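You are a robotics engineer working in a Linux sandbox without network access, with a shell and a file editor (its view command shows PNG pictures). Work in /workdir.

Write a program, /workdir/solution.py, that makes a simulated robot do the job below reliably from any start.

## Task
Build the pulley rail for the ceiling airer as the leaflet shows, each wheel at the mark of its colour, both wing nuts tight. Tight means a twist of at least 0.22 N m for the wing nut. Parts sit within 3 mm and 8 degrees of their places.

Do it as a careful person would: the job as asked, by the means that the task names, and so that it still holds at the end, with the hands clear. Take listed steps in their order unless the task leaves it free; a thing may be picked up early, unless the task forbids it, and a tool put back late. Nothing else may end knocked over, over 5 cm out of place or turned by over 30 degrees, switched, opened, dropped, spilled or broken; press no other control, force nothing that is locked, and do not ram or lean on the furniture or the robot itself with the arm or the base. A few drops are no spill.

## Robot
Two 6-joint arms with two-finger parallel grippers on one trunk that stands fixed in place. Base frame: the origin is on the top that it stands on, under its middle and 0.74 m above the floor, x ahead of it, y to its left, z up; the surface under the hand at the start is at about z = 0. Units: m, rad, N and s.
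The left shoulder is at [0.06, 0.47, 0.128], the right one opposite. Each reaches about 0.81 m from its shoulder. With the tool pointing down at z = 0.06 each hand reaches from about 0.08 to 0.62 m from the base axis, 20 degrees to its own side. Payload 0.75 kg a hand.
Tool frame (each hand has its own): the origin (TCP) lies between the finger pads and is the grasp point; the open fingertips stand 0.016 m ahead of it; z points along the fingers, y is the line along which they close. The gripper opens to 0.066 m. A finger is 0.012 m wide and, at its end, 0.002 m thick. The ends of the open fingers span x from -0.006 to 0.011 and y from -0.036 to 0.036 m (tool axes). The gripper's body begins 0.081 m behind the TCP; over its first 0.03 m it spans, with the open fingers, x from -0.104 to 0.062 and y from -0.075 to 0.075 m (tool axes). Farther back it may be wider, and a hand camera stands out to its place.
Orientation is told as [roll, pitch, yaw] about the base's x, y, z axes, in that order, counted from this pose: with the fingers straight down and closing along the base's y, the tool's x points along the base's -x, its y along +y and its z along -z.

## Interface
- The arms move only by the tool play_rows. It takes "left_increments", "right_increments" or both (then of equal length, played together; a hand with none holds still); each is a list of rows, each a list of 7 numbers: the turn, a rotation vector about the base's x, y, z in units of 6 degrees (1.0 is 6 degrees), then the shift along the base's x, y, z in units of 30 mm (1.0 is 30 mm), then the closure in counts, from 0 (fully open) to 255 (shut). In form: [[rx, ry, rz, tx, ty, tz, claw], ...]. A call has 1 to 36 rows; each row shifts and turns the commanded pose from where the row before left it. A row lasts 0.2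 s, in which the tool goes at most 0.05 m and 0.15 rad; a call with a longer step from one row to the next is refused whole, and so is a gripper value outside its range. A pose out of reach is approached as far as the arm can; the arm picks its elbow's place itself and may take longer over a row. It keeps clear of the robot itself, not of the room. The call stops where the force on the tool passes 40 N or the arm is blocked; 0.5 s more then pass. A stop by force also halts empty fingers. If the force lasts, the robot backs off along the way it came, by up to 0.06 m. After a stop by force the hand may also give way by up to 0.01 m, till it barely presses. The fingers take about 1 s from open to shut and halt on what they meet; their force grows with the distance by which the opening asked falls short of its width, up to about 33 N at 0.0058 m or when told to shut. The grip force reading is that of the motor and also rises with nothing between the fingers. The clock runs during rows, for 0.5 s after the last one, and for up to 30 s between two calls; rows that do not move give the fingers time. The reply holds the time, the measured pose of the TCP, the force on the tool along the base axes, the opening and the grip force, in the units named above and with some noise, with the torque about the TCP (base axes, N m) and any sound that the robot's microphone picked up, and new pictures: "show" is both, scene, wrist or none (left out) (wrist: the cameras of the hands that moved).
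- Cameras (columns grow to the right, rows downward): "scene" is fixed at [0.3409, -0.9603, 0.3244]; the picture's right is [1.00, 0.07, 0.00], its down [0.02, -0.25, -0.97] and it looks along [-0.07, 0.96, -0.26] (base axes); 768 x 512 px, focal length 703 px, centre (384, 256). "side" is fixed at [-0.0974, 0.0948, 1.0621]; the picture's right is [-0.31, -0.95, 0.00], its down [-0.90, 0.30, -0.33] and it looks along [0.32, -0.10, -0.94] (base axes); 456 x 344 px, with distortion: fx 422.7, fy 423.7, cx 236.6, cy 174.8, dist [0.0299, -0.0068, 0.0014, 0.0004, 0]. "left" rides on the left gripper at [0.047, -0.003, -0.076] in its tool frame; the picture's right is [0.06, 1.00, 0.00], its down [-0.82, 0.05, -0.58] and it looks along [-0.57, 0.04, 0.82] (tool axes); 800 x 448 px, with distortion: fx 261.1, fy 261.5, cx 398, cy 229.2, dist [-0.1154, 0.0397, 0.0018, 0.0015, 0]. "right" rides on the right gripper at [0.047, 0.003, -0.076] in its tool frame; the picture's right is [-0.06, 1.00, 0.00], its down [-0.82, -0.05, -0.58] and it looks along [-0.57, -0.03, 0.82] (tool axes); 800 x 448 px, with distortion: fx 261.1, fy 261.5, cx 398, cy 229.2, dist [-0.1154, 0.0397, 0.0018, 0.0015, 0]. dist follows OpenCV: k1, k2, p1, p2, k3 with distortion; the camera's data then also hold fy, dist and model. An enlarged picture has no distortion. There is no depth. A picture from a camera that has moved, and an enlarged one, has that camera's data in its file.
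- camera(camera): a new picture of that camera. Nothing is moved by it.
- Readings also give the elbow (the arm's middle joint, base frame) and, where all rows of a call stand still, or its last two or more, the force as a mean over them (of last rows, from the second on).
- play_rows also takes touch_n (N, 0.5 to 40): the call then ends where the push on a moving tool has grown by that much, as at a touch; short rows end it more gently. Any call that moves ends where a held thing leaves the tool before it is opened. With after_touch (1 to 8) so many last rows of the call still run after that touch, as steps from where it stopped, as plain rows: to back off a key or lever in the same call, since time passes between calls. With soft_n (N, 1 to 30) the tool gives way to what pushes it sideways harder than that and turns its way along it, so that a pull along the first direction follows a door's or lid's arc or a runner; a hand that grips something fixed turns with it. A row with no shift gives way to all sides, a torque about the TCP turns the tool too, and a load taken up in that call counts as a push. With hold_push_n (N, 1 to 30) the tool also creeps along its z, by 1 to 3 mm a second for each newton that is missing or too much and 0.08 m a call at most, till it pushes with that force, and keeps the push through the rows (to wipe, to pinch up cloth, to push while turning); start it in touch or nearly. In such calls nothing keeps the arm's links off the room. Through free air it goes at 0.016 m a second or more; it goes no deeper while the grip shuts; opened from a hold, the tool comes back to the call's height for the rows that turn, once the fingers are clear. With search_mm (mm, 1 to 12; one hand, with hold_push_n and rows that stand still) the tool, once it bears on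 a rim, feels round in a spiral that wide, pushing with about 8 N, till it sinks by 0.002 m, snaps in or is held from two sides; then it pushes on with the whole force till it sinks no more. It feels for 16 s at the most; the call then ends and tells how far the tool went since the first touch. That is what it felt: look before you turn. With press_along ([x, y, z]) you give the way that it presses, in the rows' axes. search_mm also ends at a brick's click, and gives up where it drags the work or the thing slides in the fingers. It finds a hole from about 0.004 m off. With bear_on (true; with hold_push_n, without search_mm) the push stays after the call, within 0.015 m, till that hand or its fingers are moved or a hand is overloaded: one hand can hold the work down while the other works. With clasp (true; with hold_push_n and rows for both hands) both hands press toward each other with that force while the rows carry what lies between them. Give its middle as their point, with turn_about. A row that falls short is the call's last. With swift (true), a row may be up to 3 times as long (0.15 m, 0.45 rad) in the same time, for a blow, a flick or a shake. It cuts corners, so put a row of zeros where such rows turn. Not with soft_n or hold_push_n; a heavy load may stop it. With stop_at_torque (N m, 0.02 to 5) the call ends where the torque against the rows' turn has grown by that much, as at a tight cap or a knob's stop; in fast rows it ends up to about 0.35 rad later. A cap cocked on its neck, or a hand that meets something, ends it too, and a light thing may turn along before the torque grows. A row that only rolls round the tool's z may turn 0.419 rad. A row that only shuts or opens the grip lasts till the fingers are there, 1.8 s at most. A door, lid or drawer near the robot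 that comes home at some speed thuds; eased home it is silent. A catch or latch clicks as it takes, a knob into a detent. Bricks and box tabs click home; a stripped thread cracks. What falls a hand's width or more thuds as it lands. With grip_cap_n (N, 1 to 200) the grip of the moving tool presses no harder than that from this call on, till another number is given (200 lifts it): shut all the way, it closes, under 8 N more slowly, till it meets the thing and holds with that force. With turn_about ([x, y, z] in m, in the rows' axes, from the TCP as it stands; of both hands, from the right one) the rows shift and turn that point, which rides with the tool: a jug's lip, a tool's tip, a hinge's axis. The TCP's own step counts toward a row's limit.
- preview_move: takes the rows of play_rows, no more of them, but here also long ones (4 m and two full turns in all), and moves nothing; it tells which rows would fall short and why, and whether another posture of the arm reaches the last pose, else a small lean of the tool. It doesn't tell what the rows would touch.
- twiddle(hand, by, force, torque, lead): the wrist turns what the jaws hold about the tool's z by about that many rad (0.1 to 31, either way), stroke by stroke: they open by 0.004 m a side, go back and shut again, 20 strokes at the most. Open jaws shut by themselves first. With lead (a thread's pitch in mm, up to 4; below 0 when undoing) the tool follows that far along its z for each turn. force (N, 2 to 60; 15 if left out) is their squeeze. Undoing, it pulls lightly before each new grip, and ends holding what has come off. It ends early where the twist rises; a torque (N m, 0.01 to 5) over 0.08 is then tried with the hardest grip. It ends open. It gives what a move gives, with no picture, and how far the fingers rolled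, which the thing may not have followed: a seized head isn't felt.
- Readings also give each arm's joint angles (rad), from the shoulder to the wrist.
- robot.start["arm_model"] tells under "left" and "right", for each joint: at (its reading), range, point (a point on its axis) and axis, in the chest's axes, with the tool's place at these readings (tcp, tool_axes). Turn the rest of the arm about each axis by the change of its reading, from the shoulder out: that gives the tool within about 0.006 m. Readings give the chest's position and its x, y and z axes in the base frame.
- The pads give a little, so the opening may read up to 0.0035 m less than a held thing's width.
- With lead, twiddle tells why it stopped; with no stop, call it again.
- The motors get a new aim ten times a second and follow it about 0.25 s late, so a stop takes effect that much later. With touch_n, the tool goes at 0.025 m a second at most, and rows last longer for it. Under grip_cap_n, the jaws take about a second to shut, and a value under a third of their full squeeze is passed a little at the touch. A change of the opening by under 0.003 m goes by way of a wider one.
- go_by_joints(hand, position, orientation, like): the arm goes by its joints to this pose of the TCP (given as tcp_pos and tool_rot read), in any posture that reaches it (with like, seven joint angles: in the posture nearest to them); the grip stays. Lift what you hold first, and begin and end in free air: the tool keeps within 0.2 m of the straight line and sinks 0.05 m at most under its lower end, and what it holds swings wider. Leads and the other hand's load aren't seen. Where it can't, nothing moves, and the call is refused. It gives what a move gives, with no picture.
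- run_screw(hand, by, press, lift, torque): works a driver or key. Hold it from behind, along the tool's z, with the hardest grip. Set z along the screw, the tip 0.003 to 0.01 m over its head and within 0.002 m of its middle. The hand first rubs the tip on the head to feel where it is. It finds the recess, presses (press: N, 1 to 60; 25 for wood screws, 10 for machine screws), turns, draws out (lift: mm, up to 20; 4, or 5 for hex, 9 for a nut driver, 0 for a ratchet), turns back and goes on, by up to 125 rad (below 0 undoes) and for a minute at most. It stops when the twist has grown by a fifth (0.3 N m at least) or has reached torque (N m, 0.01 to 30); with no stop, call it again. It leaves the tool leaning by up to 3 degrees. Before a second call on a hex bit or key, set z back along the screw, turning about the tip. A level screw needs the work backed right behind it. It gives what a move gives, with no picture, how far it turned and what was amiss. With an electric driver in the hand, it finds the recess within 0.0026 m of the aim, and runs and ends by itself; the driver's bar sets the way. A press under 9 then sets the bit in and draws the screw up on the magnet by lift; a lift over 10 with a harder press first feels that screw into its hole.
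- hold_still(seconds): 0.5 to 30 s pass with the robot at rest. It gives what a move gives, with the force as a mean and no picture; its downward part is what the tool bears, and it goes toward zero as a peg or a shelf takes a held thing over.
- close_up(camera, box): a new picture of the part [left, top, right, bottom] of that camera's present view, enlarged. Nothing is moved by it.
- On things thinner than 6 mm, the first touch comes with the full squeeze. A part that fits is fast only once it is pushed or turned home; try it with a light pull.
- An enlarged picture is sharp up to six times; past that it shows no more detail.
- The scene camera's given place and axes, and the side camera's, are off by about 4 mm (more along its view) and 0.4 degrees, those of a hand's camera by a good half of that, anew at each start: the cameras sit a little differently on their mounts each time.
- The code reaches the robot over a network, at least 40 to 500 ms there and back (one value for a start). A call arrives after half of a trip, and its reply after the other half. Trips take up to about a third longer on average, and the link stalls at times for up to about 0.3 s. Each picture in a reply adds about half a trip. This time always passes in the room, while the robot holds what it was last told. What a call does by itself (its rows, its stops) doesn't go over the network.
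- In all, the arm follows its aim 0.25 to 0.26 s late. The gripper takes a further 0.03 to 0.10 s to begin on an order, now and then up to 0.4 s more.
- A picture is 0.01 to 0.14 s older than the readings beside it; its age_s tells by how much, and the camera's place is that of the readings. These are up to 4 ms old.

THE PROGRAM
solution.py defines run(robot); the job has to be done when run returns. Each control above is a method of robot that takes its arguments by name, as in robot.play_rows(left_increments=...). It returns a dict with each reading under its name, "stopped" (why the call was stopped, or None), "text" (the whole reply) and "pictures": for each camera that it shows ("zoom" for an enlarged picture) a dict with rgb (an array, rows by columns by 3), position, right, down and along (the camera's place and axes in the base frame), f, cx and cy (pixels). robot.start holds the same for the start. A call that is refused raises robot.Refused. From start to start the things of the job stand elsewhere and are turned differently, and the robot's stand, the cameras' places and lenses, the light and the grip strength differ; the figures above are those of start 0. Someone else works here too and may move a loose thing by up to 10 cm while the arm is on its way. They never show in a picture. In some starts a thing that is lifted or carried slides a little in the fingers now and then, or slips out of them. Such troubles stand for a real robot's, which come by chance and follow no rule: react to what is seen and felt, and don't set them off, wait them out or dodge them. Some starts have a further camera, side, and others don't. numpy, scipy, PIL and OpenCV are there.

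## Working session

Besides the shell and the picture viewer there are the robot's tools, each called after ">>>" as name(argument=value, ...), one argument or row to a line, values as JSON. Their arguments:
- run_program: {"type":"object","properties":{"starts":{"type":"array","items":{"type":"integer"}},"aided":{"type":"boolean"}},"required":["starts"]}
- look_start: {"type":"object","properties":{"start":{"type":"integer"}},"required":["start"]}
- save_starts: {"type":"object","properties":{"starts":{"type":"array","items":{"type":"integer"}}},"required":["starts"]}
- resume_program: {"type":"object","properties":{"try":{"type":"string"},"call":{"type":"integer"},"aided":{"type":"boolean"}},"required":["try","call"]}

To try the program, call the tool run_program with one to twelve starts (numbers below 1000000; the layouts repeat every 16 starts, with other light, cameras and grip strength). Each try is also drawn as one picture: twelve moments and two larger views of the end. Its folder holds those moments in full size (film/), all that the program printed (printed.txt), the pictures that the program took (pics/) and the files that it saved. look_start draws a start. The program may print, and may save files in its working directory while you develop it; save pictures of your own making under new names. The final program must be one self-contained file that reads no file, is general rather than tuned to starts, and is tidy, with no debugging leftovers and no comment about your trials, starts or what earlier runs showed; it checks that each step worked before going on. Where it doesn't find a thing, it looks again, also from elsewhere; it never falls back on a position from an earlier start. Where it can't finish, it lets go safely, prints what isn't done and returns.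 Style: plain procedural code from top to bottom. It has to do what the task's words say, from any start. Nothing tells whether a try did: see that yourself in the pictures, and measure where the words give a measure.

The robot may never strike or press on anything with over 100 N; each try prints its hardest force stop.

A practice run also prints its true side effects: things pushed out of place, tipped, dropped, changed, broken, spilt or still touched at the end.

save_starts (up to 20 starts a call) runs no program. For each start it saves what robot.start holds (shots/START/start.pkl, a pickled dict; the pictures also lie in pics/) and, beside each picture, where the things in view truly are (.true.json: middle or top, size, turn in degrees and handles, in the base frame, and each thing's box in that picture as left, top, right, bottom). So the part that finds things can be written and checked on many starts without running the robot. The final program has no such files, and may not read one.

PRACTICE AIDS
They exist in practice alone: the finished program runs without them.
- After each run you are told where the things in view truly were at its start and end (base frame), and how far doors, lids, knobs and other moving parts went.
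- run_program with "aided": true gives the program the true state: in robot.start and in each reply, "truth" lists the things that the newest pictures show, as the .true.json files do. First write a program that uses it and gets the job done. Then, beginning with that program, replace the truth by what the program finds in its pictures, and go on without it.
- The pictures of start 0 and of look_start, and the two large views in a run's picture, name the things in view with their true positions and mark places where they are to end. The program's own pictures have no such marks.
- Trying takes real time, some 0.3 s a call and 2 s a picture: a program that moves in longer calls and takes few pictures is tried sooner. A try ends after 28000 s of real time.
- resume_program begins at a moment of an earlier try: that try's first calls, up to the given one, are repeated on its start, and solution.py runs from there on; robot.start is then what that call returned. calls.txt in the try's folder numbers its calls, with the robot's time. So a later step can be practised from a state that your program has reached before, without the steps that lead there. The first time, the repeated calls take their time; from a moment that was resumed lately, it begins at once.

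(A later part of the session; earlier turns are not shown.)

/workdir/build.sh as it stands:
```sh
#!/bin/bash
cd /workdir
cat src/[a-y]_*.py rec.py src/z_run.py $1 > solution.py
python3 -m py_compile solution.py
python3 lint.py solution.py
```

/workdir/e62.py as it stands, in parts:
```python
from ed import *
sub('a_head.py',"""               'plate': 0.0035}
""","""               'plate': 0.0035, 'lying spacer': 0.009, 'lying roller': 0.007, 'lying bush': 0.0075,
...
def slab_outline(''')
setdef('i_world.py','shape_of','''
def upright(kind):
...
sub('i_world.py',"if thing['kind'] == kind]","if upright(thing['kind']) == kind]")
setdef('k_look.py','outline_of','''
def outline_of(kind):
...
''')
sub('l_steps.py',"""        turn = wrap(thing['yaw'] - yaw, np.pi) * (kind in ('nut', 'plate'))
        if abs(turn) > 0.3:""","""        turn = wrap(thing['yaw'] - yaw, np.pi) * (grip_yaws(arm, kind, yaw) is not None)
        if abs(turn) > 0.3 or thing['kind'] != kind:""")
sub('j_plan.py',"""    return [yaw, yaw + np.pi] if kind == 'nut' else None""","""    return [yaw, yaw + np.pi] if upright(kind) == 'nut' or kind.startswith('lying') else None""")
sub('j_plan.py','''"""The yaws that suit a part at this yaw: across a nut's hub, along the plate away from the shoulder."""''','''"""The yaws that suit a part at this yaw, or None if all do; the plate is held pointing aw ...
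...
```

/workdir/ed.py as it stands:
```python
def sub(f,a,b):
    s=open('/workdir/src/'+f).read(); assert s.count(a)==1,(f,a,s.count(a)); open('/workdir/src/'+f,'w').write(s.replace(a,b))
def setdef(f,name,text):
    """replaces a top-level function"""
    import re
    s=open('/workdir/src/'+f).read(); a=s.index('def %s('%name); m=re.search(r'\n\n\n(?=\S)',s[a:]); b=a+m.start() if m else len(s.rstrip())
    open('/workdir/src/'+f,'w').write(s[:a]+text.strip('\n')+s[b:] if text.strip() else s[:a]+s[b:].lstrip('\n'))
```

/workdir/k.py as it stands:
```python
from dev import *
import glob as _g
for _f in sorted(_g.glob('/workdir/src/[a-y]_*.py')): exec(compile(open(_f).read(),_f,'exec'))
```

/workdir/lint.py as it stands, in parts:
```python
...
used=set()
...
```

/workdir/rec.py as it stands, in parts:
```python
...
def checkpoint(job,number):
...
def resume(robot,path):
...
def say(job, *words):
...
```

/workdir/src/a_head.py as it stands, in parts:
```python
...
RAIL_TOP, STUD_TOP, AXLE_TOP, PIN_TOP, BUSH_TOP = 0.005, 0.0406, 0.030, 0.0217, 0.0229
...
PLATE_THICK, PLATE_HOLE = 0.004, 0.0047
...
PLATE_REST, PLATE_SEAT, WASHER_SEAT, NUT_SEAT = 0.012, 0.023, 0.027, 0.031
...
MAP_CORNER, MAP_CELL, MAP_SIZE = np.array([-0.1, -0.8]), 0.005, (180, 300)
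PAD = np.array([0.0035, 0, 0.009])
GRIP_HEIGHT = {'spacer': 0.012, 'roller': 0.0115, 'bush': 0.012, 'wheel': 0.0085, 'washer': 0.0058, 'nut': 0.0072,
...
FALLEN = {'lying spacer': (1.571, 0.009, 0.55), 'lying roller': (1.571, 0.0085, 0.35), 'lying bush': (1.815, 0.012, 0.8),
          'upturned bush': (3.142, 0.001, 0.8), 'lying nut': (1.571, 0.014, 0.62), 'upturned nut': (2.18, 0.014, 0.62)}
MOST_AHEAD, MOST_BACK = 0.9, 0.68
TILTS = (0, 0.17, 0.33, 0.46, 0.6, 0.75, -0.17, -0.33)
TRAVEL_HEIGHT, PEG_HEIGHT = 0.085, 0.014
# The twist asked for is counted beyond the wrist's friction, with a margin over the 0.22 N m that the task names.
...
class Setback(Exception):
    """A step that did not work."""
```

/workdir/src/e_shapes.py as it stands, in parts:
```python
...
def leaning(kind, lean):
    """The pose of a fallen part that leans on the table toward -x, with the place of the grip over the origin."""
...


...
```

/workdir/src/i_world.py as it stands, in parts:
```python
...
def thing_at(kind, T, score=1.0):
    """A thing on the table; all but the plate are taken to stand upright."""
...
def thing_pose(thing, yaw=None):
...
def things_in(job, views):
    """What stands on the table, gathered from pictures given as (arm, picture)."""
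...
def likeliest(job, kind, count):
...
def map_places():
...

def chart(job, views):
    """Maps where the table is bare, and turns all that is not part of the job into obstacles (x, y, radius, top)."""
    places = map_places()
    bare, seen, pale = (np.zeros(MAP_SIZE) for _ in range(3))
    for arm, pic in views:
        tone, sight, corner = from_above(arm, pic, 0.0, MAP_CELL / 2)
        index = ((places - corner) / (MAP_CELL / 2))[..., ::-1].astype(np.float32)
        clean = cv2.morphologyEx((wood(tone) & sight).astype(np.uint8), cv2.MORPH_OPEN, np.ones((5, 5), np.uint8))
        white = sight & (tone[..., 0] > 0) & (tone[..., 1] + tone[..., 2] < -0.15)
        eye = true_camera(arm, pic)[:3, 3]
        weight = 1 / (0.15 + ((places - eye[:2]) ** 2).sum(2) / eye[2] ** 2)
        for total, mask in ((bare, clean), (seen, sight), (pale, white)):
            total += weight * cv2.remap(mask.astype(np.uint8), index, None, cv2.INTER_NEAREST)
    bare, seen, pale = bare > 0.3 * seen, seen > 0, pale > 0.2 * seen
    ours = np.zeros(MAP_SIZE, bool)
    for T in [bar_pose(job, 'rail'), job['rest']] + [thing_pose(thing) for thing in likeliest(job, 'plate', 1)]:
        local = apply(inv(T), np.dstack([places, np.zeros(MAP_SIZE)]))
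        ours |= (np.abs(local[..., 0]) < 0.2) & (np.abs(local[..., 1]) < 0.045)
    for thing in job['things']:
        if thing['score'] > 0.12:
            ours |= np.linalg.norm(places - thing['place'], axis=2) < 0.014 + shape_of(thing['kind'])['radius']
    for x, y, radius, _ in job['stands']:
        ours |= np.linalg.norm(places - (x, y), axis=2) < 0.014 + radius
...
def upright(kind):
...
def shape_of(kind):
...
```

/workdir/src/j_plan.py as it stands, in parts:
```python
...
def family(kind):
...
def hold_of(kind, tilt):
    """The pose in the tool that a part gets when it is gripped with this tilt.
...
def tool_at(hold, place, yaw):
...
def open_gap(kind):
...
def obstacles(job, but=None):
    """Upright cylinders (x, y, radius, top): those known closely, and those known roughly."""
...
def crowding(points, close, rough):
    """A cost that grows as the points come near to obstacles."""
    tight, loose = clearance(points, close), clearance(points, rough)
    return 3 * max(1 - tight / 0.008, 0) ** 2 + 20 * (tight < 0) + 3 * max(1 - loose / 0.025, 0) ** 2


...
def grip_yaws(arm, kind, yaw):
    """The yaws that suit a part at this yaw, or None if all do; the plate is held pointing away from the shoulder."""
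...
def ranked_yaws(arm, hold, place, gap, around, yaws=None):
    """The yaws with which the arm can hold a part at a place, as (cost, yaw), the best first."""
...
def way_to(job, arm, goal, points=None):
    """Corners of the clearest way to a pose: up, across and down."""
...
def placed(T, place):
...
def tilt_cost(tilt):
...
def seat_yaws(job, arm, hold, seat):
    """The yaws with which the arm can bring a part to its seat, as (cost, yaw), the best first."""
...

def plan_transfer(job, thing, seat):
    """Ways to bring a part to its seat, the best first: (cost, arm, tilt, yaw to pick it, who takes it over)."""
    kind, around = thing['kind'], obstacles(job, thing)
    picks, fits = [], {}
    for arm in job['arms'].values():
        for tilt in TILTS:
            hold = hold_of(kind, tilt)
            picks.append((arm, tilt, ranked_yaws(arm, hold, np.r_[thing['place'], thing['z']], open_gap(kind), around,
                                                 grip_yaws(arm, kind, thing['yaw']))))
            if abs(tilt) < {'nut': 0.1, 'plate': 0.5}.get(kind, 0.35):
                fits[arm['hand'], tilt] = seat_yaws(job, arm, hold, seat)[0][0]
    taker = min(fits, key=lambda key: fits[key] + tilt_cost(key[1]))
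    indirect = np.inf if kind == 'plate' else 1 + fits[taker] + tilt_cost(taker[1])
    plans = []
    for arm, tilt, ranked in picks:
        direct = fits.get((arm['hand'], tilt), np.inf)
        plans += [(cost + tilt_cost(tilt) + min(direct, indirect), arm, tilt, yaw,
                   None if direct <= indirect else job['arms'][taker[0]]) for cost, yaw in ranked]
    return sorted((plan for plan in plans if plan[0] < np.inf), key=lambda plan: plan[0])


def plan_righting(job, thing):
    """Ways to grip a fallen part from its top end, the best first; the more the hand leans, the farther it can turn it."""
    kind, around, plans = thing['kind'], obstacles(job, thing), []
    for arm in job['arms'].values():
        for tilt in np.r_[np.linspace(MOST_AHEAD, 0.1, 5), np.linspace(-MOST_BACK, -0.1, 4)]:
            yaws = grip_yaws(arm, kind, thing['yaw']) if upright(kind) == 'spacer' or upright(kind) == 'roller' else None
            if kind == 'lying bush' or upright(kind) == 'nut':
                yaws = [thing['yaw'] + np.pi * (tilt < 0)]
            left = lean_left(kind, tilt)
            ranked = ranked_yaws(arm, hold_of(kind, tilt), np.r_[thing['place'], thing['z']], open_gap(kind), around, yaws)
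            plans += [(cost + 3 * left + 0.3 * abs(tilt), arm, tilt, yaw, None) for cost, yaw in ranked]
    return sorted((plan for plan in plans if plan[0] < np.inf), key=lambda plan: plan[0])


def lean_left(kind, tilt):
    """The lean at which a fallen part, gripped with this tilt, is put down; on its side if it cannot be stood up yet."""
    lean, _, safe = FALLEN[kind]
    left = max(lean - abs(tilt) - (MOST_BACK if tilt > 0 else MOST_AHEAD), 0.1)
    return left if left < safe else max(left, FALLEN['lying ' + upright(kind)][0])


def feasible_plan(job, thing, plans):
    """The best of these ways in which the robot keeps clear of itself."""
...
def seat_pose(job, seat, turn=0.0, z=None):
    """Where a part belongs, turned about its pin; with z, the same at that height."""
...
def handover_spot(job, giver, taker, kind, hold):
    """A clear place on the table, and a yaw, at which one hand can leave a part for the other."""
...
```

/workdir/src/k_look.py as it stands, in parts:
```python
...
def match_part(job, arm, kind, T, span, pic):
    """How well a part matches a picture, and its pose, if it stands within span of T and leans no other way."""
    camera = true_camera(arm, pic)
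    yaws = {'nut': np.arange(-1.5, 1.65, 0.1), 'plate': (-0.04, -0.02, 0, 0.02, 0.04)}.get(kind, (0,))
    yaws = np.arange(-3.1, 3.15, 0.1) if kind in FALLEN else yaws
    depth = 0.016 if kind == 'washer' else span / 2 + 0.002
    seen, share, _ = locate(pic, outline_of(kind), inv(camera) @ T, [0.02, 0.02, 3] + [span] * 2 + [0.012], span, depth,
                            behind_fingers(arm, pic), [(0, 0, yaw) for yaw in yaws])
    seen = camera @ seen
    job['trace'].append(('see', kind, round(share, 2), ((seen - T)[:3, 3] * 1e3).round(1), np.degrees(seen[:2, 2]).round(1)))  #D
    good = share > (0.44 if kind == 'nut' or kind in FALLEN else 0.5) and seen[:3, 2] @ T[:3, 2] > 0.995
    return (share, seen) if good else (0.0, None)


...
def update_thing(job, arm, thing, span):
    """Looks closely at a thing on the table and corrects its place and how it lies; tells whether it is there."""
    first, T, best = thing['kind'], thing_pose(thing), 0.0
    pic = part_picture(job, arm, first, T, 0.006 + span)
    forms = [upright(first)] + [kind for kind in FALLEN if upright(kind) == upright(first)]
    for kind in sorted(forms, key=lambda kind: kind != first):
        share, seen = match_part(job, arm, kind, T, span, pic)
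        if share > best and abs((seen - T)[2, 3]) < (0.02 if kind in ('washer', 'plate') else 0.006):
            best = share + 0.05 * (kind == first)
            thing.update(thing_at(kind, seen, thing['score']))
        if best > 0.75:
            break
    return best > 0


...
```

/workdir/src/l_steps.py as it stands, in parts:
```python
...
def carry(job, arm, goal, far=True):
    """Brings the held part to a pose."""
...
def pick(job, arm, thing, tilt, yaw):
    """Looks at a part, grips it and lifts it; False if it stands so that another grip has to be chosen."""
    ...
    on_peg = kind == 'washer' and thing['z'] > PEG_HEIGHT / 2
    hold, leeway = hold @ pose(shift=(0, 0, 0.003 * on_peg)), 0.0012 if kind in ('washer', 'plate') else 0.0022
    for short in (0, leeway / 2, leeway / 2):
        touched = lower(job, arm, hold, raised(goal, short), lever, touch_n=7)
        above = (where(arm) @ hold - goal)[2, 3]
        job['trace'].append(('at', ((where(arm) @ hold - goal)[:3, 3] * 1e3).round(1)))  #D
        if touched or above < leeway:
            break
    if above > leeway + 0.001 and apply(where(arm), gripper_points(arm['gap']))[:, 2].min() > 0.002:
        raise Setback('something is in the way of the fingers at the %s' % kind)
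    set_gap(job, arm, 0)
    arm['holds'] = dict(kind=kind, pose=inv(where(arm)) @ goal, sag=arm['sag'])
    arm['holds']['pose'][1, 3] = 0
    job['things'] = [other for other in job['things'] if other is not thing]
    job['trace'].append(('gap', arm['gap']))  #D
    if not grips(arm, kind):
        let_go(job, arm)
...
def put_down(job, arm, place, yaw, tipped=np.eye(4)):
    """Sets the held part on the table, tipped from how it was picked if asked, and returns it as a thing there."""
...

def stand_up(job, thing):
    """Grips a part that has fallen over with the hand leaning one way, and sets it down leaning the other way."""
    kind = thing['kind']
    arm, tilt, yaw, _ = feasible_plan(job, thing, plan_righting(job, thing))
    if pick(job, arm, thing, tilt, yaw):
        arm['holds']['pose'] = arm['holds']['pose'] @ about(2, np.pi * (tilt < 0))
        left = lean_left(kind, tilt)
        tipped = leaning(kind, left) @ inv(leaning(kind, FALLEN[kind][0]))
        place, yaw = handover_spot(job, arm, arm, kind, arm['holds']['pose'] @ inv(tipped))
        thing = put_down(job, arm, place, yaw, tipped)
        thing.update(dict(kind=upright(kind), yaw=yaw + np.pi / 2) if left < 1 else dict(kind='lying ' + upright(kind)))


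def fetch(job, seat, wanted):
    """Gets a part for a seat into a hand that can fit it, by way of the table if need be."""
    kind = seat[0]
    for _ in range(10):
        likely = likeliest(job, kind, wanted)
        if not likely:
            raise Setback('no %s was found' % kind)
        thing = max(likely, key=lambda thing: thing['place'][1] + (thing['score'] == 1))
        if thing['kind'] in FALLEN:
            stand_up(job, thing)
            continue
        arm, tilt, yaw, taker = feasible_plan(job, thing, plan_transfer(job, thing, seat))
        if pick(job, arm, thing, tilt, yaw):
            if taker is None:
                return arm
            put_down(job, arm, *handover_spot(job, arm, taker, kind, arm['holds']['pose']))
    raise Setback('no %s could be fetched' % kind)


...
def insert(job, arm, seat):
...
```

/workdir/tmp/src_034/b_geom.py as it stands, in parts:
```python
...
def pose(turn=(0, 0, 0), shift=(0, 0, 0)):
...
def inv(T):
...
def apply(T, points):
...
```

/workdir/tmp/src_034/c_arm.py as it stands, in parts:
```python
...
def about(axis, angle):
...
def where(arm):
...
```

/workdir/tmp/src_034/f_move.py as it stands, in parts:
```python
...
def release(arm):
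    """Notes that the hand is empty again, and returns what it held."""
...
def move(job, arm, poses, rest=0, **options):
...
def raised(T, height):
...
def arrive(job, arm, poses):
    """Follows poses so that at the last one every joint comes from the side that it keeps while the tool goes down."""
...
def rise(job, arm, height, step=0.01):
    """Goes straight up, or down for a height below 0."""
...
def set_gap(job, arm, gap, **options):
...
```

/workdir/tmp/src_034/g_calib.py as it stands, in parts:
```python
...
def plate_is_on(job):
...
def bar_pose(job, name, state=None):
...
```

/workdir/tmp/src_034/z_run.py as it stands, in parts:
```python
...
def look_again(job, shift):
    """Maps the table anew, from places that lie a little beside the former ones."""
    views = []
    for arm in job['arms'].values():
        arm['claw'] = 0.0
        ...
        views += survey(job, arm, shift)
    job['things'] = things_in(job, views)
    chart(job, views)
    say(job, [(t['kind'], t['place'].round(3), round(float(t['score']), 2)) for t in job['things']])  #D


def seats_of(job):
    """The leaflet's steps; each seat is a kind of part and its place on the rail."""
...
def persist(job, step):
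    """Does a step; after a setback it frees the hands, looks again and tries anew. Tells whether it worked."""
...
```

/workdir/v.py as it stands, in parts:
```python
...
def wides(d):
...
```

```bash
cd /workdir && python3 - <<'E'
from ed import *
sub('k_look.py',"if best > 0.75:","if best > 0.85:")
sub('k_look.py',"if kind in FALLEN else yaws","if kind in FALLEN and kind != 'upturned bush' else yaws")
E
grep -n "step 0$\|step 5$" runs/034_start43/trace.txt; cat > x10.py <<'E'

def toss(job,arm,rng):
    kind=arm['holds']['kind']
    place,yaw=handover_spot(job,arm,arm,kind,arm['holds']['pose'])
    carry(job,arm,pose((0,0,yaw),place+(0,0,0.075)))
    T=where(arm); a=rng.uniform(0,6.28)
    T2=placed(pose(np.array([np.cos(a),np.sin(a),0])*0.55)@T,T[:3,3])
    move(job,arm,[T2],rest=1)
    release(arm); set_gap(job,arm,0.066); rise(job,arm,0.03)
    say(job,'tossed',kind,place.round(3))
def run(robot):
    job=resume(robot,CK); rng=np.random.default_rng(SEED)
    seats=seats_of(job)
    for number,count,times in PLAN:
        seat=seats[number]
        for k in range(times+1):
            def step():
                arm=fetch(job,seat,count)
                if k<times: toss(job,arm,rng)
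                elif seat[0]=='nut': put_down(job,arm,*handover_spot(job,arm,arm,'nut',arm['holds']['pose']))
                else: insert(job,arm,seat)
            if not persist(job,step): say(job,'FAILED',seat); break
            if k<times: look_again(job,0)
    say(job,'end')
E
(cat x10.py; echo "CK='034_start43/ck00.pkl'; SEED=1; PLAN=[(0,2,2),(2,3,2),(5,4,2),(16,2,2)]") > tmp/x.py; ./build.sh tmp/x.py
```

```text
8:[37] step 0
28:[137] step 5
```

>>> resume_program(
  try="034_start43",
  call=37,
)

```text
start 43: the program ran to its end; ended at 1264 s after 439 calls; force stops 0; side effects: none; picture: runs/035_start43/film.png
truly, at the start (base frame, m): steel pulley rail middle [0.31, -0.067, 0.02], turned -82.0 degrees; white guide roller middle [0.23, -0.144, 0.009], turned 147.0 degrees; white guide roller middle [0.223, -0.412, 0.009], turned 180.0 degrees; white guide roller middle [0.156, -0.155, 0.009], turned 61.0 degrees; brass bush middle [0.325, 0.345, 0.009], turned 131.0 degrees; red pulley wheel middle [0.338, 0.206, 0.007], turned -129.0 degrees; brass bush middle [0.039, 0.256, 0.009], turned 141.0 degrees; yellow pulley wheel middle [0.115, -0.027, 0.007], turned 13.0 degrees; brass bush middle [0.515, 0.239, 0.009], turned -94.0 degrees; green pulley wheel middle [0.255, 0.166, 0.007], turned 84.0 degrees; brass bush middle [0.44, 0.147, 0.009], turned 100.0 degrees; blue pulley wheel middle [0.203, 0.085, 0.007], turned 64.0 degrees; teal cover plate middle [0.438, -0.074, 0.014], turned -86.0 degrees; black spacer middle [0.138, -0.09, 0.009], turned -79.0 degrees; orange fibre washer middle [0.453, -0.291, 0.016], turned -86.0 degrees; black spacer middle [0.114, -0.182, 0.009], turned 134.0 degrees
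truly, at the end (base frame, m): steel pulley rail middle [0.309, -0.068, 0.02], turned -82.0 degrees; white guide roller middle [0.231, -0.147, 0.009], turned 147.0 degrees; white guide roller middle [0.32, -0.002, 0.014], turned -100.0 degrees; white guide roller middle [0.289, -0.036, 0.012], turned 68.0 degrees; brass bush middle [0.14, -0.031, 0.014], turned 143.0 degrees; red pulley wheel middle [0.338, 0.206, 0.007], turned -129.0 degrees; brass bush middle [0.087, 0.152, 0.009], turned 117.0 degrees; yellow pulley wheel middle [0.107, -0.028, 0.007], turned 10.0 degrees; brass bush middle [0.294, 0.027, 0.014], turned 102.0 degrees; green pulley wheel middle [0.255, 0.166, 0.007], turned 84.0 degrees; brass bush middle [0.44, 0.147, 0.009], turned 100.0 degrees; blue pulley wheel middle [0.203, 0.085, 0.007], turned 64.0 degrees; teal cover plate middle [0.438, -0.074, 0.014], turned -86.0 degrees; black spacer middle [0.232, -0.129, 0.01], turned -175.0 degrees; orange fibre washer middle [0.453, -0.291, 0.016], turned -86.0 degrees; black spacer middle [0.287, 0.076, 0.014], turned 144.0 degrees
Setback: the nut is not where it was
Setback: the nut is not where it was
Setback: the nut is not where it was
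Setback: the nut is not where it was
Setback: the nut is not where it was
```

```bash
cd /workdir; d=$(ls -d runs/035*); cat > tr.py <<'E'
import sys,re
for l in open(sys.argv[1]+'/trace.txt'):
    l=re.sub(r' m\d+','',l.rstrip())
    if not l.strip() or re.match(r' +\((r|p),(True|False|np)',l): continue
    if re.match(r'\[\d+\] \[\(',l): l=re.sub(r"np.float64|array|'| ",'',l); l=l[:l.index(']')+1]+' '+' '.join(re.findall(r'\((?:%s),\(\[[^]]*\]\),[\d.]*\)'%(sys.argv[2] if len(sys.argv)>2 else 'xx'),l))
    l=re.sub(r'\(see,([a-z ]+),\(([\d.]+)\),\(\[([^]]*)\]\),\(\[[^]]*\]\)\)',lambda m:'<%s %s [%s]>'%(m[1],m[2],m[3].replace(' ','')),l)
    print(l[:int(sys.argv[3]) if len(sys.argv)>3 else 420])
E
python3 tr.py $d
```

```text
[2] spacer [ 0.137 -0.09 ] left 0.17 285 0.34
    <spacer 0.88 [-0.5,-0.2,-0.3]> 1.5/8/0.3 0.8/3/0.2 (at,([-1.2,-0.3, 1.2])) (gap,0.0188)
[13] tossed spacer [ 0.205 -0.005  0.   ]
[32] 
[33] spacer [ 0.114 -0.183] right 0.33 75 0.66
    <spacer 0.91 [-0.3,-0.1,1.9]> 0.9/6/0.1 0.7/3/0.2 (at,([-0.1, 0. , 0.4])) (gap,0.0188)
[44] tossed spacer [ 0.205 -0.005  0.   ]
[64] 
[66] spacer [0.225 0.026] left 0 285 0.0
    <spacer 0.87 [-0.3,-0.5,-0.3]> 0.9/7/0.0 0.5/3/0.0 (at,([0.4,0.4,0.2])) (gap,0.0189) (turn,22) (rail,((0.92),)) (held,(0.9),([ 0.1, 0.2, 0. ,-0.1, 0.1, 0.1])) 0.4/8/0.1 0.2/4/0.1 (z,([ 0.2, 0.4,29.2])) (z,([ 0.1, 0.3,-0.2])) (rail,((0.94),)) <spacer 0.86 [0.2,-0.1,-0.9]>
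[85] roller [ 0.156 -0.156] right 0 75 0.04
    <roller 0.89 [-0.6,1.1,2.3]> 1.3/8/0.6 0.7/4/1.0 (at,([-0.4,-0.1,-0.2])) (gap,0.0124)
[96] tossed roller [ 0.205 -0.005  0.   ]
[116] 
[117] roller [ 0.223 -0.412] right 0 15 0.04
    <roller 0.86 [-0.6,0.3,1.4]> 0.9/8/0.2 1.2/4/0.2 1.1/2/0.3 0.6/-0/0.7 (at,([1.1,0.5,1.4])) (gap,0.0122)
[130] tossed roller [ 0.205 -0.005  0.   ]
[150] 
[151] roller [ 0.2   -0.006] right 0 75 0.04
    <roller 0.31 [1.5,2.7,-4.6]> <lying roller 0.79 [-0.2,-0.5,3.3]>
[155] lying roller [ 0.2   -0.006] left -0.68 64 0.71
    <lying roller 0.62 [0.2,0.7,-2.6]> <roller 0.23 [1.1,3.,12.1]> 1.6/8/0.1 0.5/4/0.2 (at,([ 0.6,-0.1, 0.7])) (gap,0.0122) (held,(0.71),([ 0. , 1.2, 0.3,-1.4,-0.1,-0.1])) 0.8/9/0.1 1.0/3/0.1 (down,(0.6))
[172] roller [ 0.205 -0.019] right 0 75 0.04
    <roller 0.91 [-0.2,1.,2.1]> 0.7/8/0.2 2.9/-0/0.9 1.6/-0/0.4 0.7/-2/0.3 | 0.4/7/0.1 0.4/2/0.3 (at,([1.1,0.6,0.3])) (gap,0.0126) (turn,172) (rail,((0.83),)) (held,(0.84),([ 0.4,-0.1, 0. ,-0.1,-0. ,-0.6])) 0.3/7/0.6 0.4/1/0.6 (z,([ 0.5,-0.1,16.6])) (z,([-0.9,-2.3, 9.4])) (z,([-1. ,-2.2,-0.1])) (rail,((0.79),)) <roller 0.81 [-0.2,-0.1,-1.9]>
[197] bush [0.323 0.345] left 0 270 0.06
    <bush 0.91 [2.3,-0.2,-0.1]> 0.7/7/0.0 0.2/4/0.0 (at,([ 0.4, 0.2,-0.5])) (gap,0.0127)
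[208] tossed bush [ 0.205 -0.005  0.   ]
[227] 
[229] bush [0.041 0.256] left 0 270 0.0
    <bush 0.92 [-3.1,-0.3,-0.2]> 0.9/7/0.6 2.2/3/0.4 1.2/2/0.7 0.1/1/0.6 (at,([-0.2,-3. , 1.8])) (gap,0.0126)
[242] tossed bush [0.16 0.16 0.  ]
[261] 
[263] bush [0.511 0.241] left 0 105 0.42
    <bush 0.91 [2.9,-0.8,-0.4]> 0.2/9/0.1 0.5/-1/0.2 (at,([ 0.7,-0.7, 3. ])) (at,([-2.5, 0.6,-1.4])) (gap,0.0128) (turn,22) (rail,((0.85),)) (held,(0.96),([ 0.1,-0.1,-0. , 0.2, 0.1, 0.1])) 0.9/8/0.1 0.5/3/0.2 (z,([ 0.3,-0.2,21. ])) (z,([ 0.2,-0.2,-0.3])) (rail,((0.81),)) <bush 0.89 [-0.,-0.2,0.1]>
[283] nut [ 0.292 -0.34 ] right 0 117 1.14 over
    <nut 0.86 [1.4,1.,1.7]>
[286] nut [ 0.294 -0.339] right 0 97 1.09 over
    <nut 0.83 [0.,-0.,-0.2]> 1.3/8/0.2 0.5/4/0.2 (at,([ 1.1,-0.2, 0.1])) (gap,0.0159) (held,(0.8),([ 0.9, 0. , 0.2,-0.2, 0. ,-0.9])) 1.0/5/0.5 0.8/1/0.5 (down,(2.1))
[303] nut [ 0.204 -0.005] left 0 225 0.08
    <nut 0.85 [1.2,0.8,1.9]> 1.0/7/0.2 1.7/3/0.5 1.5/2/0.6 0.2/-0/0.3 (at,([ 0.4,-0.9, 2.5])) (at,([0.3,1. ,0.1])) (gap,0.0157)
[317] tossed nut [0.16 0.16 0.  ]
[336] 
[337] nut [ 0.232 -0.136] right 0 90 1.03 over
    <nut 0.44 [-0.6,-5.7,-16.]> <lying nut 0.31 [-4.5,8.7,2.4]> <upturned nut 0.26 [7.8,-8.4,-8.3]>
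[339] Setback: the nut is not where it was
[361] 
[362] nut [ 0.232 -0.136] right 0 90 1.03 over
    <nut 0.42 [-0.2,-5.6,-14.7]> <lying nut 0.31 [-4.6,8.8,0.9]> <upturned nut 0.24 [7.9,-9.1,-4.4]>
[364] Setback: the nut is not where it was
[386] 
[387] nut [ 0.232 -0.136] right 0 90 1.03 over
    <nut 0.41 [-0.2,-5.3,-14.7]> <lying nut 0.31 [2.8,5.7,2.6]> <upturned nut 0.27 [-5.4,0.6,-10.2]>
[389] Setback: the nut is not where it was
[411] 
[412] nut [ 0.232 -0.136] right 0 90 1.03 over
    <nut 0.42 [-0.1,-5.3,-14.5]> <lying nut 0.29 [2.8,7.8,-4.]> <upturned nut 0.28 [3.2,-0.5,-15.7]>
[414] Setback: the nut is not where it was
[436] 
[437] nut [ 0.232 -0.136] right 0 90 1.03 over
    <nut 0.39 [0.1,-5.2,-14.2]> <lying nut 0.3 [3.,6.,2.5]> <upturned nut 0.26 [0.7,-0.8,-9.5]>
[439] Setback: the nut is not where it was
[439] FAILED ('nut', -0.145, 0.0, 0.031)
[439] end
```

```bash
cd /workdir && cat > t54.py <<'E'
from v import *
import sys
d=sys.argv[1]; calls=[int(c) for c in sys.argv[2].split(',')]
W={p['call']:p for p in wides(d)}
print(list(W))
ims=[W[c]['rgb'][:,:,::-1] for c in calls]
cv2.imwrite('tmp/a.png',np.vstack([np.hstack(ims[i:i+2]) for i in range(0,len(ims),2)]))
E
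python3 t54.py runs/035_start43 320,321,322,329; grep -n "^\[336\]" runs/035_start43/trace.txt | sed "s/np.float64//g; s/array//g"
```

```text
[14, 15, 16, 17, 18, 19, 20, 21, 22, 24, 25, 26, 27, 28, 29, 30, 31, 32, 46, 47, 48, 49, 50, 51, 52, 53, 54, 56, 57, 58, 59, 60, 61, 62, 63, 64, 98, 99, 100, 101, 102, 103, 104, 105, 106, 108, 109, 110, 111, 112, 113, 114, 115, 116, 132, 133, 134, 135, 136, 137, 138, 139, 140, 142, 143, 144, 145, 146, 147, 148, 149, 150, 209, 210, 211, 212, 213, 214, 215, 216, 217, 219, 220, 221, 222, 223, 224, 225, 226, 227, 243, 244, 245, 246, 247, 248, 249, 250, 251, 253, 254, 255, 256, 257, 258, 259, 260, 261, 318, 319, 320, 321, 322, 323, 324, 325, 326, 328, 329, 330, 331, 332, 333, 334, 335, 336, 343, 344, 345, 346, 347, 348, 349, 350, 351, 353, 354, 355, 356, 357, 358, 359, 360, 361, 368, 369, 370, 371, 372, 373, 374, 375, 376, 378, 379, 380, 381, 382, 383, 384, 385, 386, 393, 394, 395, 396, 397, 398, 399, 400, 401, 403, 404, 405, 406, 407, 408, 409, 410, 411, 418, 419, 420, 421, 422, 423, 424, 425, 426, 428, 429, 430, 431, 432, 433, 434, 435, 436]
56:[336] [('blue', ([0.202, 0.085]), 0.61), ('nut', ([ 0.232, -0.136]), 0.14), ('washer', ([ 0.458, -0.346]), 0.54), ('nut', ([ 0.448, -0.422]), 0.51), ('bush', ([0.088, 0.152]), 0.41), ('washer', ([ 0.455, -0.291]), 0.59), ('bush', ([0.438, 0.148]), 0.62), ('red', ([0.337, 0.206]), 0.66), ('washer', ([0.316, 0.573]), 0.18), ('roller', ([ 0.391, -0.776]), 0.12), ('plate', ([ 0.437, -0.073]), 1.0)]
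```

View /workdir/tmp/a.png

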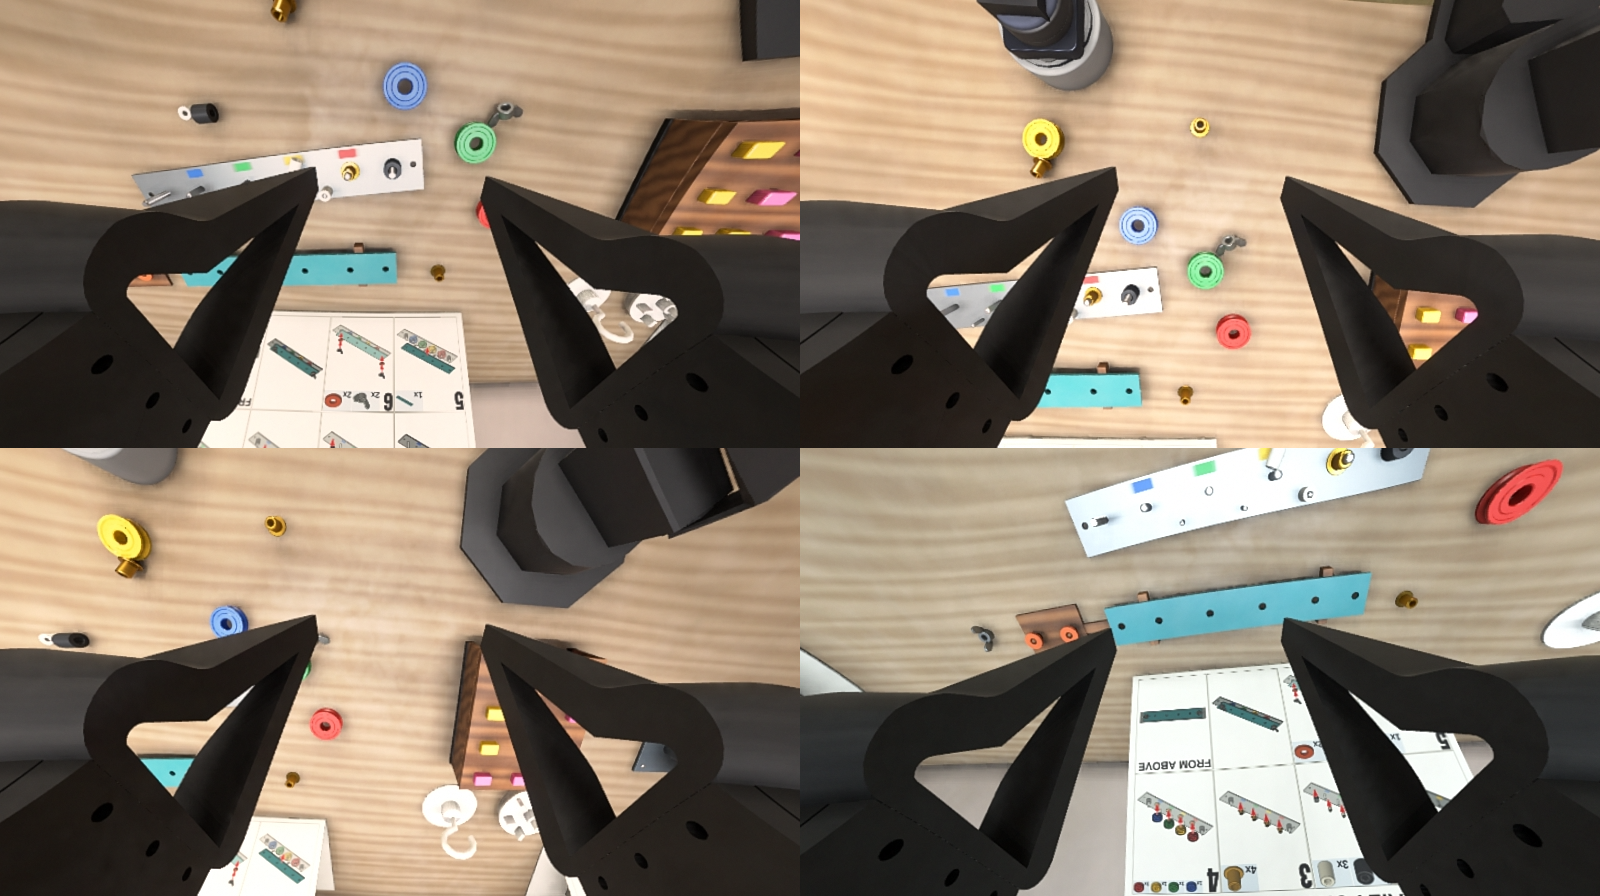

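```bash
cd /workdir && cat > e64.py <<'E'
from ed import *
sub('a_head.py',"PAD = np.array","# A thing whose likeness to a part is less than this is taken for one only after a close look.\nSURE = 0.2\nPAD = np.array")
sub('i_world.py','''def chart(job, views):
    """Maps where the table is bare, and turns all that is not part of the job into obstacles (x, y, radius, top)."""
''','''def table_maps(views):
    """Three maps of the table: where it is bare, where it was in sight, and where something pale covers it."""
''')
sub('i_world.py','''    bare, seen, pale = bare > 0.3 * seen, seen > 0, pale > 0.2 * seen
''','''    return bare > 0.3 * seen, seen > 0, pale > 0.2 * seen


def apart(a, b):
    return np.linalg.norm(a['place'] - b['place'])


def with_former(job, found, bare):
    """Adds the parts known before that now show as one patch with something else, such as a part that fell."""
    kept = [old for old in job['things'] if old['kind'] != 'plate' and old['score'] > SURE
            and bare[np.linalg.norm(map_places() - old['place'], axis=2) < 0.008].mean() < 0.5
            and not any(new['kind'] == old['kind'] and new['score'] > SURE and apart(new, old) < 0.016 for new in found)]
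    return kept + [new for new in found if all(apart(new, old) > 0.016 for old in kept)]


def new_patches(job, bare, seen):
    """Places on the table, beside the rail, that are covered now and were bare before; the largest first."""
    local = apply(inv(bar_pose(job, 'rail')), np.dstack([map_places(), np.zeros(MAP_SIZE)]))
    fresh = seen & ~bare & job['bare'] & ((np.abs(local[..., 0]) > 0.182) | (np.abs(local[..., 1] - 0.002) > 0.032))
    for thing in job['things']:
        if thing['score'] > SURE:
            fresh &= np.linalg.norm(map_places() - thing['place'], axis=2) > shape_of(thing['kind'])['radius'] + 0.004
    count, labels = cv2.connectedComponents(cv2.morphologyEx(fresh.astype(np.uint8), cv2.MORPH_OPEN, np.ones((2, 2))))
    patches = sorted((map_places()[labels == k] for k in range(1, count)), key=len, reverse=True)
    return [patch.mean(0) for patch in patches if len(patch) < 80]


def chart(job, bare, seen, pale):
    """Turns all on the table that is not part of the job into obstacles (x, y, radius, top)."""
    places = map_places()
''')
sub('z_run.py','''    chart(job, views)
    job['marks']''','''    maps = table_maps(views)
    chart(job, *maps)
    job['bare'], job['patches'] = maps[0], []
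    job['marks']''')
sub('z_run.py','''    job['things'] = things_in(job, views)
    chart(job, views)
''','''    bare, seen, pale = table_maps(views)
    job['things'] = with_former(job, things_in(job, views), bare)
    job['patches'], job['bare'] = new_patches(job, bare, seen), job['bare'] | bare
    chart(job, bare, seen, pale)
    say(job, 'patches', np.round(job['patches'], 3).tolist())  #D
''')
setdef('j_plan.py','plan_transfer','''
def plan_pick(job, thing):
    """Ways to pick a part up, the best first: (cost, arm, tilt, yaw, the arm that is to take it over if any).

    A fallen part is gripped from its top end; the more the hand leans, the farther it can then turn it upright."""
    kind, around, plans = thing['kind'], obstacles(job, thing), []
    for arm in job['arms'].values():
        for tilt in RIGHTING_TILTS if kind in FALLEN else TILTS:
            yaws = grip_yaws(arm, kind, thing['yaw'])
            if kind in ('lying bush', 'lying nut', 'upturned nut'):
                yaws = [yaws[int(tilt < 0)]]
            extra = 3 * lean_left(kind, tilt) + 0.3 * abs(tilt) if kind in FALLEN else tilt_cost(tilt)
            ranked = ranked_yaws(arm, hold_of(kind, tilt), thing_pose(thing)[:3, 3], open_gap(kind), around, yaws)
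            plans += [(cost + extra, arm, tilt, yaw, None) for cost, yaw in ranked if cost < np.inf]
    return sorted(plans, key=lambda plan: plan[0])


def plan_transfer(job, thing, seat):
    """The same for a part that has to get to a seat."""
    kind, fits, plans = thing['kind'], {}, []
    for arm in job['arms'].values():
        for tilt in TILTS:
            if abs(tilt) < {'nut': 0.1, 'plate': 0.5}.get(kind, 0.35):
                fits[arm['hand'], tilt] = seat_yaws(job, arm, hold_of(kind, tilt), seat)[0][0]
    taker = min(fits, key=lambda key: fits[key] + tilt_cost(key[1]))
    indirect = np.inf if kind == 'plate' else 1 + fits[taker] + tilt_cost(taker[1])
    for cost, arm, tilt, yaw, _ in plan_pick(job, thing):
        direct = fits.get((arm['hand'], tilt), np.inf)
        plans.append((cost + min(direct, indirect), arm, tilt, yaw, None if direct <= indirect else job['arms'][taker[0]]))
    return sorted((plan for plan in plans if plan[0] < np.inf), key=lambda plan: plan[0])
''')
setdef('j_plan.py','plan_righting','')
sub('j_plan.py',"(MOST_BACK if tilt > 0 else MOST_AHEAD), 0.1)","(-min(RIGHTING_TILTS) if tilt > 0 else max(RIGHTING_TILTS)), 0.1)")
sub('a_head.py',"MOST_AHEAD, MOST_BACK = 0.9, 0.68\n","")
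sub('a_head.py',"TRAVEL_HEIGHT, PEG","RIGHTING_TILTS = (0.9, 0.75, 0.6, 0.35, 0.1, -0.1, -0.35, -0.52, -0.68)\nTRAVEL_HEIGHT, PEG")
setdef('l_steps.py','stand_up','''
def set_out(job, thing):
    """Moves a part to a clear place; one that has fallen over is turned upright on the way, as far as the hand can."""
    kind = thing['kind']
    arm, tilt, yaw, _ = feasible_plan(job, thing, plan_pick(job, thing))
    if not pick(job, arm, thing, tilt, yaw):
        return
    held, tipped = arm['holds'], np.eye(4)
    if kind in FALLEN:
        held['pose'] = held['pose'] @ about(2, np.pi * (tilt < 0))
        tipped = leaning(kind, lean_left(kind, tilt)) @ inv(leaning(kind, FALLEN[kind][0]))
    thing = put_down(job, arm, *handover_spot(job, arm, arm, kind, held['pose'] @ inv(tipped)), tipped)
    if kind in FALLEN and lean_left(kind, tilt) < FALLEN[kind][2]:
        thing.update(kind=upright(kind), yaw=thing['yaw'] + np.pi / 2)
    elif kind in FALLEN:
        thing.update(kind='lying ' + upright(kind))


def search(job, kind):
    """Finds a missing part by close looks: at doubtful things, at patches that used to be bare, and along the rail."""
    level = PLATE_SEAT + PLATE_THICK if plate_is_on(job) else RAIL_TOP
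    guesses = [(thing_pose(thing), 0.016) for thing in likeliest(job, kind, 3)]
    guesses += [(pose(shift=(*place, 0.001)), 0.02) for place in job['patches'][:8]]
    guesses += [(seat_pose(job, (kind, x, 0.002, level - 0.001)), 0.028) for x in np.linspace(-0.16, 0.16, 8)]
    sure = [thing for thing in job['things'] if thing['score'] > SURE]
    taken = [thing['place'] for thing in sure]
    taken += [seat_pose(job, seat)[:2, 3] for seat in job['fitted'] if seat[0] == family(kind)]
    for T, span in guesses * (kind != 'plate'):
        thing = thing_at(kind, T)
        try:
            arm, tilt, yaw, _ = feasible_plan(job, thing, plan_pick(job, thing))
        except Setback:
            continue
        arm['claw'] = 0.0
        arrive(job, arm, way_to(job, arm, raised(tool_at(hold_of(kind, tilt), T[:3, 3], yaw), 0.055)))
        if update_thing(job, arm, thing, span) and all(np.linalg.norm(thing['place'] - p) > 0.008 for p in taken):
            job['things'] = [other for other in job['things'] if other['score'] > SURE or apart(other, thing) > 0.02]
            job['things'].append(thing)
            return thing
    raise Setback('no %s was found' % kind)


def neighbour_in_way(job, thing):
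    """A part that stands so close to this one that no grip on it is free, or None."""
    near = [other for other in job['things'] if other is not thing and other['score'] > SURE
            and apart(other, thing) < shape_of(other['kind'])['radius'] + shape_of(thing['kind'])['radius'] + 0.015
            and other['kind'] != 'plate' and other['z'] < PEG_HEIGHT / 2]
    if near and all(plan[0] > COLLISION for plan in plan_pick(job, thing)):
        return min(near, key=partial(apart, thing))
    return None
''')
sub('j_plan.py',"+ 20 * (tight < 0)","+ COLLISION * (tight < 0)")
sub('a_head.py',"TRAVEL_HEIGHT, PEG_HEIGHT = 0.085, 0.014","TRAVEL_HEIGHT, PEG_HEIGHT, COLLISION = 0.085, 0.014, 20")
setdef('l_steps.py','fetch','''
def fetch(job, seat, wanted):
    """Gets a part for a seat into a hand that can fit it, by way of the table if need be."""
    kind = seat[0]
    for _ in range(12):
        likely = [thing for thing in likeliest(job, kind, wanted) if thing['score'] > SURE] or [search(job, kind)]
        thing = max(likely, key=lambda thing: thing['place'][1] + (thing['score'] == 1))
        neighbour = neighbour_in_way(job, thing)
        if neighbour or thing['kind'] in FALLEN:
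            set_out(job, neighbour or thing)
            continue
        arm, tilt, yaw, taker = feasible_plan(job, thing, plan_transfer(job, thing, seat))
        if pick(job, arm, thing, tilt, yaw):
            if taker is None:
                return arm
            put_down(job, arm, *handover_spot(job, arm, taker, kind, arm['holds']['pose']))
    raise Setback('no %s could be fetched' % kind)
''')
sub('l_steps.py',"    if above > leeway + 0.001 and apply","    if above > leeway + 0.001 + 0.003 * (kind in FALLEN) and apply")
E
python3 e64.py && ./build.sh && python3 - <<'E'
import re,glob
import numpy as np
for d in sorted(glob.glob('/workdir/runs/03[34]_*')):
    l=[l for l in open(d+'/trace.txt') if re.match(r"\[\d+\] \('",l)]
    if l:
        s=re.findall(r"\('(\w+)', ([\d.]+)\)",l[0]); print(d[-11:],[(k,v) for k,v in s if float(v)<0.3])
E
```

```text
033_start25 [('nut', '0.19'), ('washer', '0.08')]
033_start26 [('roller', '0.09')]
033_start29 [('roller', '0.09')]
033_start30 [('roller', '0.29'), ('washer', '0.12')]
033_start31 []
033_start33 [('bush', '0.29'), ('bush', '0.24'), ('roller', '0.27'), ('washer', '0.09'), ('roller', '0.13')]
033_start34 [('roller', '0.23')]
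033_start35 [('bush', '0.28')]
033_start36 [('bush', '0.22'), ('bush', '0.15'), ('washer', '0.08')]
033_start37 []
033_start39 []
034_start32 [('bush', '0.28')]
034_start38 []
034_start40 [('nut', '0.28')]
034_start41 [('nut', '0.22'), ('washer', '0.08')]
034_start42 []
034_start43 [('nut', '0.28'), ('washer', '0.19')]
034_start44 [('bush', '0.22'), ('bush', '0.19')]
034_start45 []
034_start46 []
034_start47 [('roller', '0.25'), ('roller', '0.08')]
034_start48 [('bush', '0.29')]
034_start49 [('roller', '0.28')]
```

```bash
cd /workdir && cat > x10.py <<'E'

def toss(job,arm,rng):
    kind=arm['holds']['kind']
    place,yaw=handover_spot(job,arm,arm,kind,arm['holds']['pose'])
    carry(job,arm,pose((0,0,yaw),place+(0,0,0.075)))
    T=where(arm); a=rng.uniform(0,6.28)
    T2=placed(pose(np.array([np.cos(a),np.sin(a),0])*0.55)@T,T[:3,3])
    move(job,arm,[T2],rest=1)
    say(job,'tossed',kind,place.round(3))
    set_gap(job,arm,0.066)
def run(robot):
    job=resume(robot,CK); rng=np.random.default_rng(SEED)
    if 'bare' not in job:
        job['bare']=np.zeros(MAP_SIZE,bool); look_again(job,0)
    real=globals()['insert']; seats=seats_of(job); drops=[seats[k] for k in DROPS]
    def dropping(job,arm,seat):
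        if seat in drops:
            drops.remove(seat); toss(job,arm,rng)
        return real(job,arm,seat)
    globals()['insert']=dropping
    for number in range(FIRST,LAST+1):
        seat=seats[number]; checkpoint(job,number)
        if not persist(job,partial(fit_part,job,seat,sum(o[0]==seat[0] for o in seats[number:]))): say(job,'FAILED',seat)
    say(job,'end')
E
(cat x10.py; echo "CK='034_start43/ck00.pkl'; SEED=1; DROPS=[0,1,2,3,4,5,6,7,8]; FIRST,LAST=0,8") > tmp/x.py; ./build.sh tmp/x.py
```

```text
(no output)
```

>>> resume_program(
  try="034_start43",
  call=37,
)

```text
start 43: the program ran to its end; ended at 2129 s after 735 calls; force stops 15, the hardest at 60 N; side effects: hanger yellow3 was pushed out of place; hanger hub was pushed out of place; hanger pink0 was pushed out of place; hanger pink4 was pushed out of place; hanger yellow5 was pushed out of place; hanger holder was pushed out of place; picture: runs/036_start43/film.png
truly, at the start (base frame, m): steel pulley rail middle [0.31, -0.067, 0.02], turned -82.0 degrees; white guide roller middle [0.23, -0.144, 0.009], turned 147.0 degrees; white guide roller middle [0.223, -0.412, 0.009], turned 180.0 degrees; white guide roller middle [0.156, -0.155, 0.009], turned 61.0 degrees; brass bush middle [0.325, 0.345, 0.009], turned 131.0 degrees; red pulley wheel middle [0.338, 0.206, 0.007], turned -129.0 degrees; brass bush middle [0.039, 0.256, 0.009], turned 141.0 degrees; yellow pulley wheel middle [0.115, -0.027, 0.007], turned 13.0 degrees; brass bush middle [0.515, 0.239, 0.009], turned -94.0 degrees; green pulley wheel middle [0.255, 0.166, 0.007], turned 84.0 degrees; brass bush middle [0.44, 0.147, 0.009], turned 100.0 degrees; blue pulley wheel middle [0.203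, 0.085, 0.007], turned 64.0 degrees; teal cover plate middle [0.438, -0.074, 0.014], turned -86.0 degrees; black spacer middle [0.138, -0.09, 0.009], turned -79.0 degrees; orange fibre washer middle [0.453, -0.291, 0.016], turned -86.0 degrees; black spacer middle [0.114, -0.182, 0.009], turned 134.0 degrees
truly, at the end (base frame, m): steel pulley rail middle [0.309, -0.068, 0.02], turned -82.0 degrees; white guide roller middle [0.209, 0.048, 0.009], turned -92.0 degrees; white guide roller middle [0.328, -0.065, 0.014], turned -99.0 degrees; white guide roller middle [0.319, -0.002, 0.014], turned 75.0 degrees; brass bush middle [0.233, 0.067, 0.009], turned -146.0 degrees; red pulley wheel middle [0.338, 0.206, 0.007], turned -129.0 degrees; brass bush middle [0.293, 0.027, 0.014], turned 170.0 degrees; yellow pulley wheel middle [0.115, -0.027, 0.007], turned 13.0 degrees; brass bush middle [0.312, -0.1, 0.014], turned -101.0 degrees; green pulley wheel middle [0.255, 0.166, 0.007], turned 84.0 degrees; brass bush middle [0.302, -0.036, 0.014], turned 68.0 degrees; blue pulley wheel middle [0.203, 0.085, 0.007], turned 64.0 degrees; teal cover plate middle [0.438, -0.074, 0.014], turned -86.0 degrees; black spacer middle [0.222, -0.136, 0.01], turned -149.0 degrees; orange fibre washer middle [0.453, -0.291, 0.016], turned -86.0 degrees; black spacer middle [0.286, 0.075, 0.014], turned 135.0 degrees
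Setback: the spacer slipped out of the fingers
Setback: the left arm was stopped on its way
Setback: the left arm was stopped on its way
Setback: the left arm was stopped on its way
Setback: the left arm was stopped on its way
Setback: the left arm was stopped on its way
Setback: something is in the way of the fingers at the roller
Setback: the roller slipped out of the fingers
Setback: the roller slipped out of the fingers
Setback: the left arm was stopped on its way
Setback: the left arm was stopped on its way
Setback: the left arm was stopped on its way
Setback: the left arm was stopped on its way
Setback: the left arm was stopped on its way
Setback: the bush slipped out of the fingers
Setback: the bush slipped out of the fingers
Setback: the bush slipped out of the fingers
Setback: the left arm was stopped on its way
Setback: the left arm was stopped on its way
Setback: the left arm was stopped on its way
Setback: the left arm was stopped on its way
Setback: the left arm was stopped on its way
```

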